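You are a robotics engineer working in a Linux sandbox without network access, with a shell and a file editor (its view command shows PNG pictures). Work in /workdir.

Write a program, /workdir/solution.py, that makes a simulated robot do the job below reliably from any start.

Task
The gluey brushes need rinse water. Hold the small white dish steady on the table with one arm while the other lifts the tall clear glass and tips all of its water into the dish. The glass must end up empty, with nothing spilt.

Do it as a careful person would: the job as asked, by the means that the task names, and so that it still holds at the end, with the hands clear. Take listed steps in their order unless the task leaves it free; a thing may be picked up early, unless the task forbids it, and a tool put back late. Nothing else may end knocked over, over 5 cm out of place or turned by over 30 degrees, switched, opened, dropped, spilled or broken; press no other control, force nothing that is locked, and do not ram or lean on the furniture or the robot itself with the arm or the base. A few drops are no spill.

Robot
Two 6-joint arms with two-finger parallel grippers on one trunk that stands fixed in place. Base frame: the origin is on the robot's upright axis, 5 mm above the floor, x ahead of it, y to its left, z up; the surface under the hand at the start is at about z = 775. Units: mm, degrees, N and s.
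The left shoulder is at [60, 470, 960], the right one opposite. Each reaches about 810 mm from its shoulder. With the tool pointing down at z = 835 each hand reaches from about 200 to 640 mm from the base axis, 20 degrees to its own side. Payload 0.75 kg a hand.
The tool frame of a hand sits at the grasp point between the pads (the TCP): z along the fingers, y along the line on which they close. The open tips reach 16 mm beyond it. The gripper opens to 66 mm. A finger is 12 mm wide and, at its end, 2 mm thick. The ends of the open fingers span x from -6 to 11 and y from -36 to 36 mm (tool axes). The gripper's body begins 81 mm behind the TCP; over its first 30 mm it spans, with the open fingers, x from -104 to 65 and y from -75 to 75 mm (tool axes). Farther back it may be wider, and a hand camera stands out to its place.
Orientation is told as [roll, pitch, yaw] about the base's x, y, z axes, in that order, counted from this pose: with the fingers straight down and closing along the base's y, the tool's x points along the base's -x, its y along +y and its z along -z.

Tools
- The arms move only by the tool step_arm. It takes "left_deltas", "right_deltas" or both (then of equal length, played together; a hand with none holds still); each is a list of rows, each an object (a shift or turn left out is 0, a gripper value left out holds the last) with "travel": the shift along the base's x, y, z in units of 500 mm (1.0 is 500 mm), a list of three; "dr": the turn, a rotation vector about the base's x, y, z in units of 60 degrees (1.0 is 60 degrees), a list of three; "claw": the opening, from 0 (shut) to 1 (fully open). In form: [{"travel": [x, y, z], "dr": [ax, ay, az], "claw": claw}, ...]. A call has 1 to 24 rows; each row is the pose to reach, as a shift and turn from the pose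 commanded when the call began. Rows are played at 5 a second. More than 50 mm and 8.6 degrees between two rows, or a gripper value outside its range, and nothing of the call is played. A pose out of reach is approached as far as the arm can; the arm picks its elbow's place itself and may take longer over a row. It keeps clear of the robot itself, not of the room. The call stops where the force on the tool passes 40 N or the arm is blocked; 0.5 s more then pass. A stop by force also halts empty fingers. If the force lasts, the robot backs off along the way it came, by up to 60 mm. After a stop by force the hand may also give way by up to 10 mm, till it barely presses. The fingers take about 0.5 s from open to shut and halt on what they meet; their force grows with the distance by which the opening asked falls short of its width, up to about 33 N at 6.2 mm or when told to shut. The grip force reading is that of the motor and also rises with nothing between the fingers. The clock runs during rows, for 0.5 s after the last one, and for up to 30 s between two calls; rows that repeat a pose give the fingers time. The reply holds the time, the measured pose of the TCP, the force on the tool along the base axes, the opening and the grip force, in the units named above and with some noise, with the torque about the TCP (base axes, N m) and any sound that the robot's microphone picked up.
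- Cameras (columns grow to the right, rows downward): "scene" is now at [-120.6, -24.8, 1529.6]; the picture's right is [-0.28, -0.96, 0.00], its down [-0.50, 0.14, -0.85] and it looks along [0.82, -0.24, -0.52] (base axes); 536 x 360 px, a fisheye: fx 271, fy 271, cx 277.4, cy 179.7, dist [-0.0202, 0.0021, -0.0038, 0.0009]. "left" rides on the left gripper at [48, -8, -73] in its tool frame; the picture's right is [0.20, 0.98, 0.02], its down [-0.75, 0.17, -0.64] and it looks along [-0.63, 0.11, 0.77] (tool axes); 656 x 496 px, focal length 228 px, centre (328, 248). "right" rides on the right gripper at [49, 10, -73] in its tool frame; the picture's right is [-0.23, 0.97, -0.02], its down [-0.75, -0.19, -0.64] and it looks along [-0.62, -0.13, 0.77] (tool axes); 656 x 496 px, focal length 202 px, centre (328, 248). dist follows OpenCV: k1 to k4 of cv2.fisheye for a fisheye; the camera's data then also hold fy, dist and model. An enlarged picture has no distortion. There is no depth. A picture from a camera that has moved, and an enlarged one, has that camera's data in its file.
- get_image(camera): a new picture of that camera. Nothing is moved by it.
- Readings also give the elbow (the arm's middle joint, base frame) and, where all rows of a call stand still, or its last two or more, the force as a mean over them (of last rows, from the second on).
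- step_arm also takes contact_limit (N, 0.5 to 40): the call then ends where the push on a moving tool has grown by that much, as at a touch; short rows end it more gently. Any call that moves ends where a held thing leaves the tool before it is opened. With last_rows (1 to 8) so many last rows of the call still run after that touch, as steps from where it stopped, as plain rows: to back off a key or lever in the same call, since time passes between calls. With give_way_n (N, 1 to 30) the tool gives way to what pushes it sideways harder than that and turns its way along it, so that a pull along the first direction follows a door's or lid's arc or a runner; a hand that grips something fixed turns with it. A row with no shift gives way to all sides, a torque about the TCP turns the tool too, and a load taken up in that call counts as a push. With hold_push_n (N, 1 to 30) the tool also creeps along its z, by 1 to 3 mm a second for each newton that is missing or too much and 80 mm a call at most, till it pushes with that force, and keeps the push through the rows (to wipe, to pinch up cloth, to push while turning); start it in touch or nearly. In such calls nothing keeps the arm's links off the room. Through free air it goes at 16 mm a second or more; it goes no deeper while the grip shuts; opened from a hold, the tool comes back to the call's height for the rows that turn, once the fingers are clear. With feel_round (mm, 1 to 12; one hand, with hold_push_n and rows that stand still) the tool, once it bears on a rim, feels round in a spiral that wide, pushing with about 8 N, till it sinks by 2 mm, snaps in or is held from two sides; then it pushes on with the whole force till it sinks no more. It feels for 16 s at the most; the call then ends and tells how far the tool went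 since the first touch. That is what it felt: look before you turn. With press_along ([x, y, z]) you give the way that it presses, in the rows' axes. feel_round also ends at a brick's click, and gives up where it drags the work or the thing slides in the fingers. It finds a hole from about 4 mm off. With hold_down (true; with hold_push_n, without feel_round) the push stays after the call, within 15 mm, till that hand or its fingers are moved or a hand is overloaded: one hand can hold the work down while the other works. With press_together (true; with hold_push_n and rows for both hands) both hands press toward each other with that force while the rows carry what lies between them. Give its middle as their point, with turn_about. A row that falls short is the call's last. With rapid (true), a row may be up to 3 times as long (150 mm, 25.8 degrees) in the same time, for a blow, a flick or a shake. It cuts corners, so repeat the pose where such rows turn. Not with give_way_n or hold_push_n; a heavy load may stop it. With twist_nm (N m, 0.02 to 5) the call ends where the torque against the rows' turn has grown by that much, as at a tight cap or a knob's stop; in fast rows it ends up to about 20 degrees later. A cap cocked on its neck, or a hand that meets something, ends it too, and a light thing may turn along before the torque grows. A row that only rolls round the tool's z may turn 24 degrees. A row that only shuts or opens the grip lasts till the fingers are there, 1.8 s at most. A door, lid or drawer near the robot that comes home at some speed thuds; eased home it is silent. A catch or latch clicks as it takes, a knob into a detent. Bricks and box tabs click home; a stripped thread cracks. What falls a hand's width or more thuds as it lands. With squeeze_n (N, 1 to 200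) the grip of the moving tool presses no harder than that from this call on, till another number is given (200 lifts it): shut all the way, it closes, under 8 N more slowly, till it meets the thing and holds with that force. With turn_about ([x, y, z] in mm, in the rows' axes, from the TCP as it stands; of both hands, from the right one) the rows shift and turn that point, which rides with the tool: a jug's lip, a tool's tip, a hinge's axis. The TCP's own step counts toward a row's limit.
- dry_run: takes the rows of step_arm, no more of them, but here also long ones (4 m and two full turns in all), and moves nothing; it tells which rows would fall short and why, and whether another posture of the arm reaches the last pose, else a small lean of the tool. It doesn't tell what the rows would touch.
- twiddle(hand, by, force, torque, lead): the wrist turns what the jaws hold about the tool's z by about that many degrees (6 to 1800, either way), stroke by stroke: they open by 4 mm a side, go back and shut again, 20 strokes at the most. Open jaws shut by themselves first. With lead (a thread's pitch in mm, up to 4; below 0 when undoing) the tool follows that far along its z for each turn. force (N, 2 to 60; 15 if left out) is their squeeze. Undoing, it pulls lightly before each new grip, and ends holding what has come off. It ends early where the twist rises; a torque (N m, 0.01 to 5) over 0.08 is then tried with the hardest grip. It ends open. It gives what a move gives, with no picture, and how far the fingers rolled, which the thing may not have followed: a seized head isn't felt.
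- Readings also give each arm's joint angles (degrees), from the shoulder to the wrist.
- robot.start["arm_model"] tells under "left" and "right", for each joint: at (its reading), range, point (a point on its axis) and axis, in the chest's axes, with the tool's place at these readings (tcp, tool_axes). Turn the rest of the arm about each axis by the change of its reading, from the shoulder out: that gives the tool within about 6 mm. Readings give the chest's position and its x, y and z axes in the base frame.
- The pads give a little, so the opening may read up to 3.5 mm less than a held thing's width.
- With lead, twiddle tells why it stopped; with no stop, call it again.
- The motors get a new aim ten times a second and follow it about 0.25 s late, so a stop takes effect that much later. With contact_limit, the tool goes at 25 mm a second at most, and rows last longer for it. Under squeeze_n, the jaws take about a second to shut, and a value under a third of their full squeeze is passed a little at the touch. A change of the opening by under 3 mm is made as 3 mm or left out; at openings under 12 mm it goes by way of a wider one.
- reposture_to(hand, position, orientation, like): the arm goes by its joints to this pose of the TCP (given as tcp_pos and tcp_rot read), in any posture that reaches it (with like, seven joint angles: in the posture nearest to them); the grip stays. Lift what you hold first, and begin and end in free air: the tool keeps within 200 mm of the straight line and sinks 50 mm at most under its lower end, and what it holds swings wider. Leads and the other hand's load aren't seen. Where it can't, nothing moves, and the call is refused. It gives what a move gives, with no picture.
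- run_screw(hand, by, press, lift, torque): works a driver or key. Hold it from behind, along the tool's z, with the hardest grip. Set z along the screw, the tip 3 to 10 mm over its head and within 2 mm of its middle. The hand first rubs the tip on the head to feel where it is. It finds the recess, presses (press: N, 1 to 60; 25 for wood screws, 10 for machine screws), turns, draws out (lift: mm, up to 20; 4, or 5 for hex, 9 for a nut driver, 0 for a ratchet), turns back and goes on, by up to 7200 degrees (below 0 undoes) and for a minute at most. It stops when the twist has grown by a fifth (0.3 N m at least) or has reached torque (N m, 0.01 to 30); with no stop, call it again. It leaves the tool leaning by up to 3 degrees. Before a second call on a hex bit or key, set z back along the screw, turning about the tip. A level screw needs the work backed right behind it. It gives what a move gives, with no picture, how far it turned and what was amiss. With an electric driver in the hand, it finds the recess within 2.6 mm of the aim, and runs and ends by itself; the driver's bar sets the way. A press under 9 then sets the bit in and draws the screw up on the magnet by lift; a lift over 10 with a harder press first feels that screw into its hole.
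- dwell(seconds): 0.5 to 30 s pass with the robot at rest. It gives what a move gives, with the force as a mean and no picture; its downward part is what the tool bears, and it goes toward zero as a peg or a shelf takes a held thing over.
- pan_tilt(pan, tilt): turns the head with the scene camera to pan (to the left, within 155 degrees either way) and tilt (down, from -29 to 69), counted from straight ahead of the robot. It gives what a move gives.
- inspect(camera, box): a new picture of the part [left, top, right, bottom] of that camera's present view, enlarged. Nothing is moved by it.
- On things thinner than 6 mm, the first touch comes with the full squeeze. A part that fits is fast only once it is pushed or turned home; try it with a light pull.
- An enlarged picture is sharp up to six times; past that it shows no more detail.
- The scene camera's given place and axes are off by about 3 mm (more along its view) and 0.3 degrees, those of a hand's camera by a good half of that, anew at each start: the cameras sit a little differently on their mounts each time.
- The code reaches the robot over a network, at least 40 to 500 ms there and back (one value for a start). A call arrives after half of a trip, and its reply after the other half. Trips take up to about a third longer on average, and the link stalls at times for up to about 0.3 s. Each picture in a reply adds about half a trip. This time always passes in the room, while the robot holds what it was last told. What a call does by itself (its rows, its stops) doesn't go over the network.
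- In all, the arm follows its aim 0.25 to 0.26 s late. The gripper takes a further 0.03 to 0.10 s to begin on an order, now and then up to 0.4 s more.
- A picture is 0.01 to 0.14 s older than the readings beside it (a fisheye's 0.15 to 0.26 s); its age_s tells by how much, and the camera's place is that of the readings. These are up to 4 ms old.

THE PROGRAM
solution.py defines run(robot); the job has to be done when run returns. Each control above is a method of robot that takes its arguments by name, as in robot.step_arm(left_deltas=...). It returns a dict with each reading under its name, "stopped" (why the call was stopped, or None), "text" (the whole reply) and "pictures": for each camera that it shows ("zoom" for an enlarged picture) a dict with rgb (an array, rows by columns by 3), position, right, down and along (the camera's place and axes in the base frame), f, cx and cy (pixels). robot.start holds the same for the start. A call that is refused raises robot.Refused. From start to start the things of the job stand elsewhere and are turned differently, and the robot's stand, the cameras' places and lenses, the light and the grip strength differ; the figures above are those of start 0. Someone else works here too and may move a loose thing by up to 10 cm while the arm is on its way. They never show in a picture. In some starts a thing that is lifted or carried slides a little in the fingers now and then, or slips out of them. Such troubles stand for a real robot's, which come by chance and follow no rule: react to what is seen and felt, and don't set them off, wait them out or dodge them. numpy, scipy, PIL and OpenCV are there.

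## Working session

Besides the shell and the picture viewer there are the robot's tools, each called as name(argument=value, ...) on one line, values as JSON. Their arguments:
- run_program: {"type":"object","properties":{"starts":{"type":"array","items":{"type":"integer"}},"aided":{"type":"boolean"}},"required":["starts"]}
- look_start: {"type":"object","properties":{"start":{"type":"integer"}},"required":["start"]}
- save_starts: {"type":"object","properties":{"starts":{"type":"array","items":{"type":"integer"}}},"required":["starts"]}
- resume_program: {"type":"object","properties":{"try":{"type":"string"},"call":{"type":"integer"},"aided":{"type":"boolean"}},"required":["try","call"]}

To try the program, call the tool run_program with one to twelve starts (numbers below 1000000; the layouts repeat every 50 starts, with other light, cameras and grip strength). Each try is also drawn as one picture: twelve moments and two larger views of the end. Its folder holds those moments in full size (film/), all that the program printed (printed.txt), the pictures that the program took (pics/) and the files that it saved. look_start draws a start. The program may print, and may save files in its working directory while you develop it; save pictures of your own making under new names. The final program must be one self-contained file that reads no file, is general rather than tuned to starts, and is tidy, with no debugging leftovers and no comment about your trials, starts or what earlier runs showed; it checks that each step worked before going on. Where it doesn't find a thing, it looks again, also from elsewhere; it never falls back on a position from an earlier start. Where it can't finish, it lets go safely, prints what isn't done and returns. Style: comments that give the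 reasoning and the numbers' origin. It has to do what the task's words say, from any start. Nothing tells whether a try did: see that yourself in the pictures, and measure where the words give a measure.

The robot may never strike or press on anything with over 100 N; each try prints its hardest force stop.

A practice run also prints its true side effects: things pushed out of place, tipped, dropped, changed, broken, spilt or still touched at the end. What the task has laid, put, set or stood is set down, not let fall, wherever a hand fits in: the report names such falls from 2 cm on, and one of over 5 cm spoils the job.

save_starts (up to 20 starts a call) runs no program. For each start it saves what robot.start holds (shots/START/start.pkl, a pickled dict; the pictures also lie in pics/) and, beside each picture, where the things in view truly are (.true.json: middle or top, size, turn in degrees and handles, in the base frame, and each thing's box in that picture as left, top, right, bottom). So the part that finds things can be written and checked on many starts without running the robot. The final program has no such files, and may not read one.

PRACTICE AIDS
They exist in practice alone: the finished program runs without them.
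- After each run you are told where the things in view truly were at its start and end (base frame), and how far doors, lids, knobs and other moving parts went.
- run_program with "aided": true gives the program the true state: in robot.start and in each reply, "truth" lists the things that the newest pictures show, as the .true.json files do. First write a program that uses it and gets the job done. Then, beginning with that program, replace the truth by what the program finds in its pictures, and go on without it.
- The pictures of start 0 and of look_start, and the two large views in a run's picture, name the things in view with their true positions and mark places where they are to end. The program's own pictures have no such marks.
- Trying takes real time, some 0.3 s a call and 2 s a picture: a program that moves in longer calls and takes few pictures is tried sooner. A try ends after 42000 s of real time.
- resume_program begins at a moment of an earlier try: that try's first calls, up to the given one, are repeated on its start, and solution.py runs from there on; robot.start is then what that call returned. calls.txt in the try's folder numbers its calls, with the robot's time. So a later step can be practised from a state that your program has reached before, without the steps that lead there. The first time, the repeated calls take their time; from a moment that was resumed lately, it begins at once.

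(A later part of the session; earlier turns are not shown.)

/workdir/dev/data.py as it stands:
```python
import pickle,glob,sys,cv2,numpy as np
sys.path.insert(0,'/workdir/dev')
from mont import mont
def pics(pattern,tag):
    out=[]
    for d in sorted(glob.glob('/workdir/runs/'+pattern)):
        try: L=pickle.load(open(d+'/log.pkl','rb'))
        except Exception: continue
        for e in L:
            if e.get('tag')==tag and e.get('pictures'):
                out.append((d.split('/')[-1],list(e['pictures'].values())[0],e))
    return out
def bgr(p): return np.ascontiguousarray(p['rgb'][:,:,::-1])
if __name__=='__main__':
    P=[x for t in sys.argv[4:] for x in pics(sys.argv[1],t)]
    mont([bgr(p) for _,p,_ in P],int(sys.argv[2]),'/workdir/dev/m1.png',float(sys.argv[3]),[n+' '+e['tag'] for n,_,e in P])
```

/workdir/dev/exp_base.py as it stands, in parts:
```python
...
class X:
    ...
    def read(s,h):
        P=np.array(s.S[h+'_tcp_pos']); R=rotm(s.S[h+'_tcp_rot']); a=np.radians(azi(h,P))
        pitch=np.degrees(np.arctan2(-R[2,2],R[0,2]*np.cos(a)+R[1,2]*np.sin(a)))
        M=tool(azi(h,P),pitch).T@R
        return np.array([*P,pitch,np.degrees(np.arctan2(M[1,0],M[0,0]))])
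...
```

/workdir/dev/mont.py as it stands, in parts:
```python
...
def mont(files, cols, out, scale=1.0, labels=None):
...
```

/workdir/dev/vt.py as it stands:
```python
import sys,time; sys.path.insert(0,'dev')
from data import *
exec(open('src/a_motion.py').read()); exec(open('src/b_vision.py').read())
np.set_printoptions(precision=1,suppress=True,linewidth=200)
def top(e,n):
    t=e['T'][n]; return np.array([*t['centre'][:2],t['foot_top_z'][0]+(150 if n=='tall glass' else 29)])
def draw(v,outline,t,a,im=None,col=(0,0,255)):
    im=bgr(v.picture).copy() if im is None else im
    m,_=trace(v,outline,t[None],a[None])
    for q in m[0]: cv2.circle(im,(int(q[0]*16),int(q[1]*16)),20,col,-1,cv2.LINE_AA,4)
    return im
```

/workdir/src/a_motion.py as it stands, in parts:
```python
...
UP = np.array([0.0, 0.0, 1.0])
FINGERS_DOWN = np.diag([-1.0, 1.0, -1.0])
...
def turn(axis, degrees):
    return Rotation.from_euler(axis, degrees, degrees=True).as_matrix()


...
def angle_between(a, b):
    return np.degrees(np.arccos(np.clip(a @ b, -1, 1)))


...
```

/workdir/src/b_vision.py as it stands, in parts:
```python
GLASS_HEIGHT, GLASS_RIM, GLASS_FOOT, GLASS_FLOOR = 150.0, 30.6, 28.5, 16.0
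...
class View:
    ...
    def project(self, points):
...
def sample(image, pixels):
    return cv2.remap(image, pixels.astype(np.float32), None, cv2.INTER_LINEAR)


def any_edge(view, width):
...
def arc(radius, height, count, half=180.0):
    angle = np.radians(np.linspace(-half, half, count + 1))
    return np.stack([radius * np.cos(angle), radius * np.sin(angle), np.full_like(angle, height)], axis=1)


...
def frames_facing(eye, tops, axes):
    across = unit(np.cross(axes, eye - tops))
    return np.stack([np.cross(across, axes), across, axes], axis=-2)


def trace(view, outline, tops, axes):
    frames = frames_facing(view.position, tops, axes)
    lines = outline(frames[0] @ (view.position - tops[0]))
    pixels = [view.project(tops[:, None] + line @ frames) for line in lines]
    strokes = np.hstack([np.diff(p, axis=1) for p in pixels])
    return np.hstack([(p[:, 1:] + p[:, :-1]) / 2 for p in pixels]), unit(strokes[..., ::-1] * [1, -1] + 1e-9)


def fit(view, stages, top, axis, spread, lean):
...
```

View /workdir/dev/m1.png

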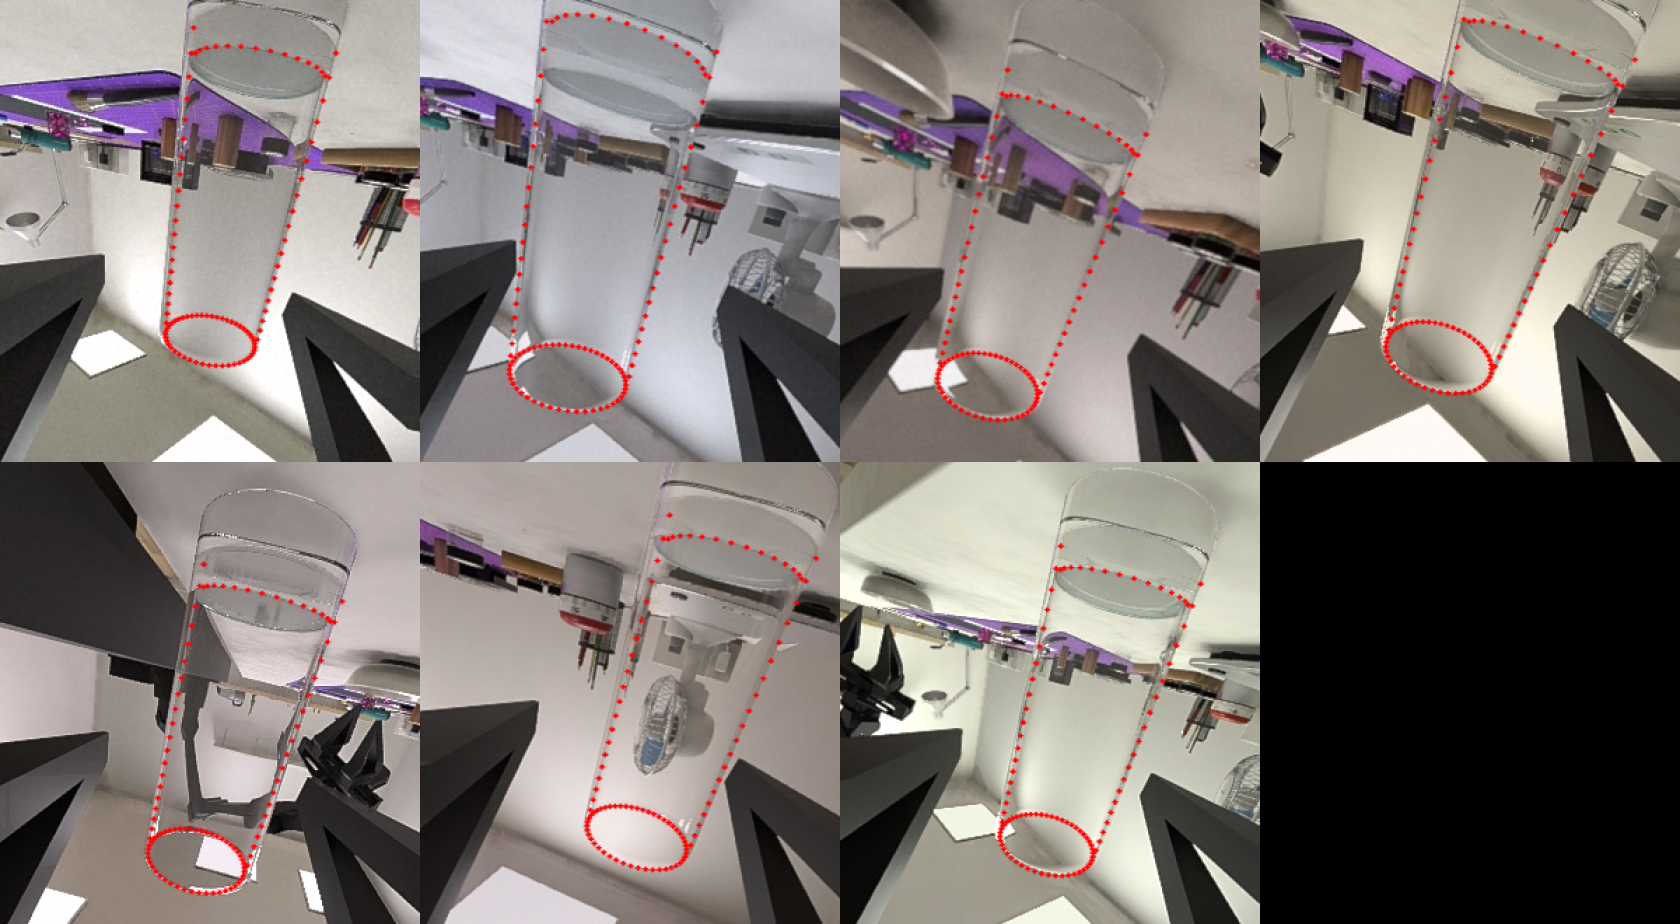

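```bash
cd /workdir && cat > dev/t4.py <<'EOF'
exec(open('dev/vt.py').read())
GLASS_RIM=31
def go(hf,rf,rb):
    def o(eye):
        cosine = min(GLASS_RIM / eye[0], 1)
        sides = [np.linspace([GLASS_RIM * cosine, GLASS_RIM * sine, -5],[rb * cosine, rb * sine, 5 - GLASS_HEIGHT], 25) for sine in np.sqrt(1 - cosine**2) * np.array([1, -1])]
        return [arc(GLASS_RIM, 0, 48), *sides, arc(rf, hf - GLASS_HEIGHT, 16, half=75), arc(rb,0.5-GLASS_HEIGHT,16,half=75)]
    return o
P=pics('00[78]*','l75')+pics('00[78]*','l58')
best=None
for hf in (7,8.5,10,12):
  for rb in (27.5,28.5,29.5):
    o=go(hf,rb-1,rb); R=[fit(View(p),[(o,any_edge,w) for w in (4,2,1.2,.8)],top(e,'tall glass'),UP,11,3) for n,p,e in P]
    m=np.mean([r[2] for r in R]); k=len(P)//2
    d=np.array([(R[i][0]-70*R[i][1])-(R[i+k][0]-70*R[i+k][1]) for i in range(k)])
    print(hf,rb,round(m,3),np.linalg.norm(d,axis=1),np.array([angle_between(R[i][1],R[i+k][1]) for i in range(k)]))
    if best is None or m>best[0]: best=(m,o,R)
m,o,R=best; ims=[]
for (n,p,e),(t,a,s) in zip(P,R):
    T=top(e,'tall glass');A=turn('xyz',e['state']['left_tcp_rot'])@FINGERS_DOWN; print(n,A.T@(t-70*a-T+70*UP),np.degrees(A.T@(a-UP))[1:],round(s,2))
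    ims.append(draw(View(p),o,t,a)[:330,180:480])
mont(ims[:7],4,'dev/m1.png',1.2)
EOF
python3 dev/t4.py
```

```text
7 27.5 0.445 [6.9 1.  5.  7.  3.2 6.2 7.3] [5.5 1.8 1.7 7.9 0.6 3.  0.9]
7 28.5 0.45 [ 6.7  1.   1.7  9.7 10.4  6.4  0.8] [3.5 1.6 2.1 5.5 2.4 3.  1.5]
7 29.5 0.446 [ 7.4  5.2  4.3 10.8 11.5  7.2  1.4] [3.4 1.4 0.7 4.3 3.5 3.  0.6]
8.5 27.5 0.453 [ 2.2  1.2  2.4  1.  14.1  5.1  8.8] [0.8 1.8 1.  1.6 1.3 2.6 0.9]
8.5 28.5 0.453 [ 1.9  0.8  5.8  1.1 13.7  4.5  3. ] [1.1 1.4 0.6 1.4 3.  2.  3.1]
8.5 29.5 0.449 [2.2 1.7 5.7 2.  3.4 4.1 2.3] [0.9 2.4 1.  2.4 1.9 1.7 1.6]
10 27.5 0.473 [1.9 2.6 5.4 1.3 4.9 8.8 0.8] [0.8 2.8 2.1 2.  1.  6.4 1.9]
10 28.5 0.463 [5.5 2.  7.  1.1 0.7 8.4 1.9] [4.  1.  2.7 1.3 1.7 5.5 0.8]
10 29.5 0.468 [2.3 7.  1.8 2.  1.2 0.9 1.9] [1.6 0.6 1.4 1.8 0.6 1.5 2. ]
12 27.5 0.476 [11.3  0.5  2.2  2.  14.   3.3 12.4] [5.2 1.2 1.  1.8 1.5 0.8 1.8]
12 28.5 0.48 [10.1  0.9  5.1  2.1 14.   4.5  2.4] [4.1 1.9 0.6 2.  1.  2.6 0.5]
12 29.5 0.477 [ 1.6  1.8  5.4  3.2 14.4  3.9  0.9] [3.6 1.1 0.5 2.8 3.7 1.9 1.9]
007_start38 [ 7.  14.4 21.1] [3.8 3.5] 0.41
008_start0 [-25.7 -16.2   0.9] [-1.8  2.6] 0.49
008_start12 [-12.3 -15.6   5.1] [-1.4  5.2] 0.44
008_start18 [-7.8  6.1  3.7] [1.4 4.3] 0.47
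008_start19 [-11.7  12.2   1.1] [1.1 3.8] 0.53
008_start24 [-9.5 21.   4.4] [2.8 1.1] 0.51
008_start32 [-9.1 13.7  4.9] [0.7 4.7] 0.47
007_start38 [ 5.1 14.6 11.3] [4.6 7.6] 0.41
008_start0 [-25.7 -16.1   1.5] [-1.   0.9] 0.51
008_start12 [-12.7 -13.9   0.1] [-1.   4.8] 0.48
008_start18 [-9.4  6.5  4.8] [1.9 2.4] 0.5
008_start19 [-1.6 10.  -8.2] [1.8 3.1] 0.51
008_start24 [-9.5 19.8 -0. ] [2.6 3.6] 0.47
008_start32 [-9.8 12.3  3. ] [0.2 4.4] 0.52
```

View /workdir/dev/m1.png

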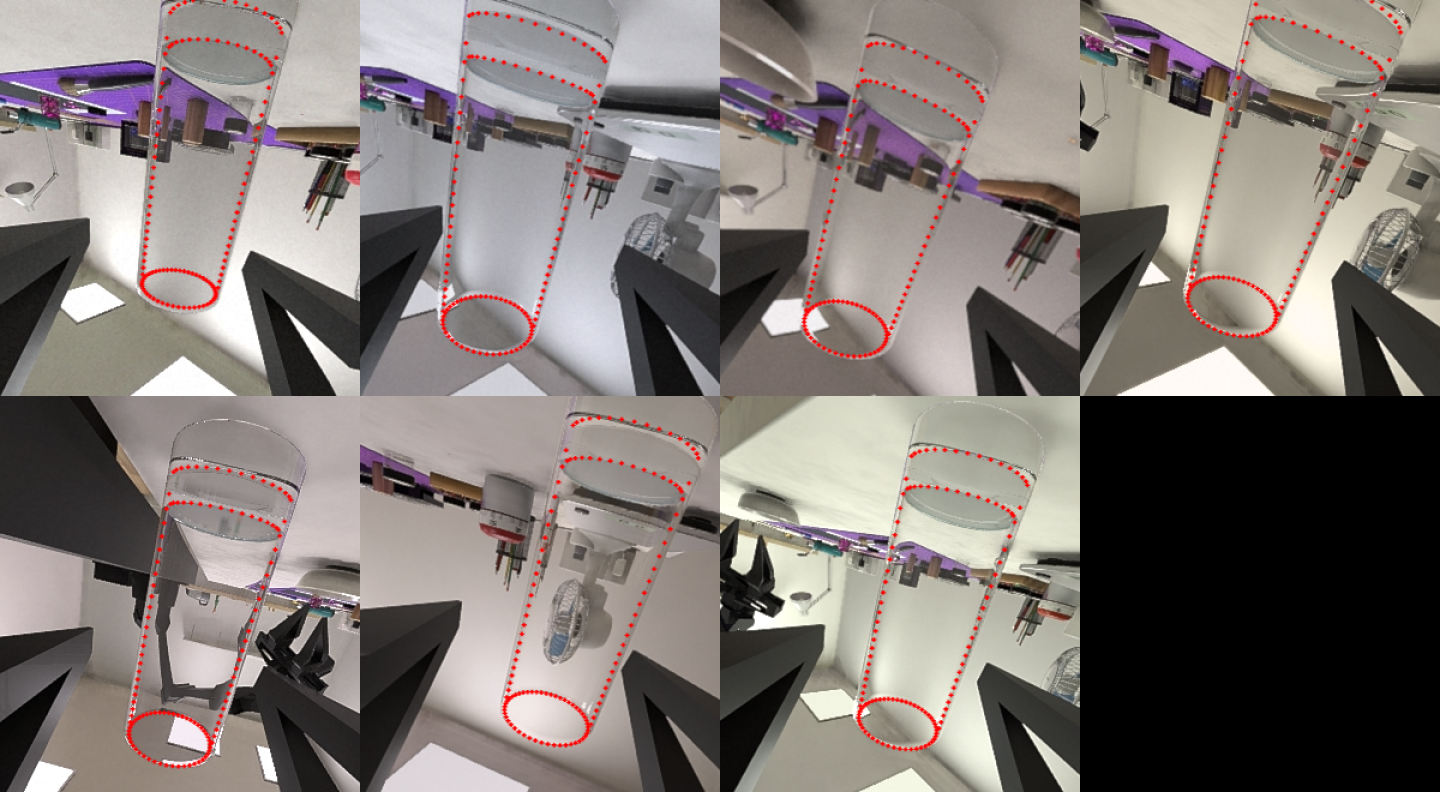

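```bash
cd /workdir && cat > dev/t5.py <<'EOF'
exec(open('dev/vt.py').read())
ims=[]
for n,p,e in pics('008_start19','l75')+pics('008_start32','l75')+pics('008_start12','l75')+pics('008_start24','glass')+pics('008_start6','glass'):
    v=View(p); T=top(e,'tall glass'); F=frames_facing(v.position,T,UP)
    y,z=np.meshgrid(np.arange(-50,50,.25),np.arange(70,-190,-.25))
    im=sample(bgr(p),v.project(T+y[...,None]*F[1]+z[...,None]*UP))
    im=cv2.normalize(cv2.addWeighted(im,2.5,cv2.GaussianBlur(im,(0,0),20),-1.6,0),None,0,255,cv2.NORM_MINMAX)
    for zz in range(60,-190,-20): cv2.putText(im,str(zz),(8,(70-zz)*4+5),0,.5,(0,0,255)); cv2.line(im,(0,(70-zz)*4),(6,(70-zz)*4),(0,0,255))
    print(n,F@(v.position-T)); ims.append(im)
mont(ims,5,'dev/m1.png')
EOF
python3 dev/t5.py
```

```text
008_start19 [151.   -0.  -95.6]
008_start32 [152.   -0.  -91.2]
008_start12 [147.3  -0.  -91.8]
008_start24 [672.4  -0.  562.6]
008_start6 [393.6  -0.  567.5]
```

View /workdir/dev/m1.png

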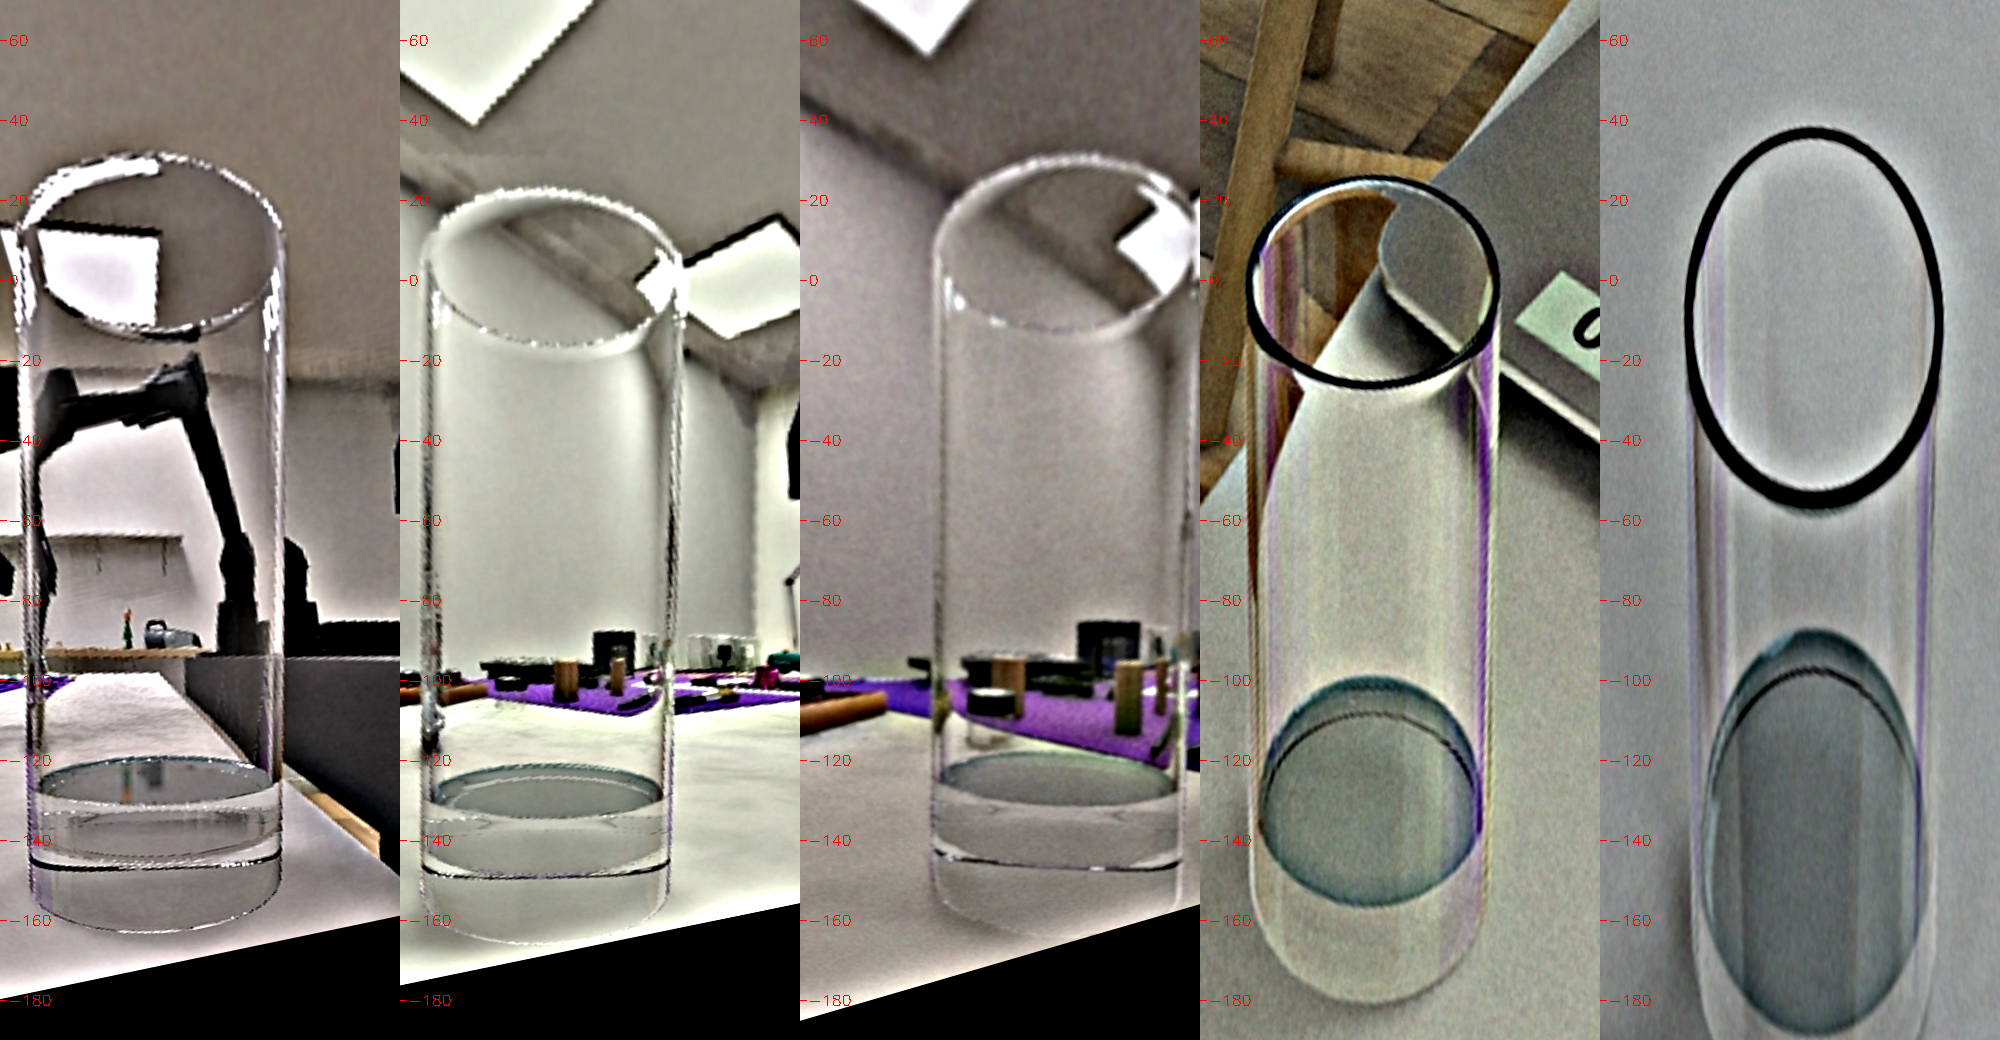

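```bash
cd /workdir && cat > dev/t4.py <<'EOF'
exec(open('dev/vt.py').read())
def outermost(view,width):
    edge=any_edge(view,width)
    return lambda p,n: edge(p,n)-K*np.maximum(edge(p+OFF*width*n,n),0)
def go(rt,rb,foot):
    def o(eye):
        c = min(rt / eye[0], 1); s=np.sqrt(1-c*c)
        sides = [np.linspace([rt*c, rt*s, -5],[rb*c, rb*s, 5 - GLASS_HEIGHT], 31), np.linspace([rb*c, -rb*s, 5 - GLASS_HEIGHT],[rt*c, -rt*s, -5], 31)]
        return [arc(rt-.5, 0, 40), *sides]+([arc(rb-.5,0.5-GLASS_HEIGHT,12,half=75)[::-1]] if foot else [])
    return o
P=pics('00[78]*','l75')+pics('00[78]*','l58')
n,p,e=P[4]; m,nn=trace(View(p),go(31.5,30,1),top(e,'tall glass')[None],UP[None]); print([(m[0,i].round(),nn[0,i].round(1)) for i in (20,55,85,106)])
best=None
for K,OFF,ws in ((0,3,(4,2,1.2)),(.7,3,(4,2,.9,.6)),(.7,-3,(4,2,.9,.6))):
  for rb,foot in ((29.5,0),(29.5,1),(30.5,0),(30.5,1)):
    o=go(31.5,rb,foot); o0=go(31,rb-.5,0); R=[fit(View(p),[(o0,any_edge,w) if w>1.5 else (o,outermost,w) for w in ws],top(e,'tall glass'),UP,11,3) for n,p,e in P]
    m=np.mean([r[2] for r in R]); k=len(P)//2
    E=np.array([np.r_[A.T@(t-70*a-top(e,'tall glass')+70*UP),np.degrees(A.T@(a-UP))[1:]] for (n,p,e),(t,a,s) in zip(P,R) for A in [turn('xyz',e['state']['left_tcp_rot'])@FINGERS_DOWN]])
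    print(K,OFF,rb,foot,round(m,3),'pair rms',np.sqrt(((E[:k]-E[k:])**2).mean(0)),'mean',E.mean(0),'sd',E.std(0))
EOF
python3 dev/t4.py
```

```text
[(array([301., 297.]), array([-0.3,  1. ])), (array([285., 172.]), array([-1. , -0.1])), (array([371., 200.]), array([1. , 0.3])), (array([374.,  19.]), array([ 0.3, -0.9]))]
0 3 29.5 0 0.626 pair rms [2.4 0.6 1.5 0.4 1.6] mean [-3.1  3.8 -1.   0.6  2.3] sd [ 8.9 12.3  3.3  1.9  1.7]
0 3 29.5 1 0.58 pair rms [4.2 0.5 2.  0.7 2.3] mean [-4.8  3.9 -0.6  0.7  3.3] sd [ 9.7 12.5  3.6  2.   1.7]
0 3 30.5 0 0.626 pair rms [2.3 0.5 1.4 0.3 1.3] mean [-3.6  4.   0.8  0.4  0.9] sd [ 8.9 12.6  3.5  1.7  1.5]
0 3 30.5 1 0.577 pair rms [4.5 0.4 2.3 0.7 2.4] mean [-4.1  4.   0.8  0.5  1.3] sd [ 9.5 12.6  4.2  1.8  1.5]
0.7 3 29.5 0 0.462 pair rms [1.3 0.6 0.6 0.4 0.9] mean [ 0.3  3.3 -3.5  0.7  1.3] sd [ 8.  12.2  3.8  1.8  1.7]
0.7 3 29.5 1 0.423 pair rms [1.3 0.5 0.3 0.2 0.7] mean [-0.2  3.4 -3.4  0.7  1.4] sd [ 8.7 12.2  3.7  1.8  1.5]
0.7 3 30.5 0 0.462 pair rms [1.3 0.6 0.5 0.3 1.5] mean [-0.6  3.6 -1.6  0.4 -0.2] sd [ 7.9 12.5  4.   1.6  1.7]
0.7 3 30.5 1 0.422 pair rms [1.6 0.6 0.4 0.3 0.9] mean [-0.7  3.7 -1.6  0.4 -0.3] sd [ 8.5 12.4  4.   1.6  1.5]
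0.7 -3 29.5 0 0.377 pair rms [4.3 2.1 3.7 1.1 1.5] mean [-4.   4.3  1.1  0.5  1.1] sd [ 9.5 12.6  2.7  2.   2.1]
0.7 -3 29.5 1 0.341 pair rms [4.6 1.9 3.8 1.  2.1] mean [-5.1  4.5  1.1  0.6  1.9] sd [10.6 12.3  2.7  2.   1.9]
0.7 -3 30.5 0 0.378 pair rms [6.3 1.7 2.7 1.  3.4] mean [-6.3  4.9  3.2  0.7  1. ] sd [10.6 12.8  2.4  2.1  2.1]
0.7 -3 30.5 1 0.347 pair rms [8.8 2.  4.2 1.4 4. ] mean [-6.5  4.8  3.   0.7  1.2] sd [11.5 12.8  3.   2.   2.1]
```

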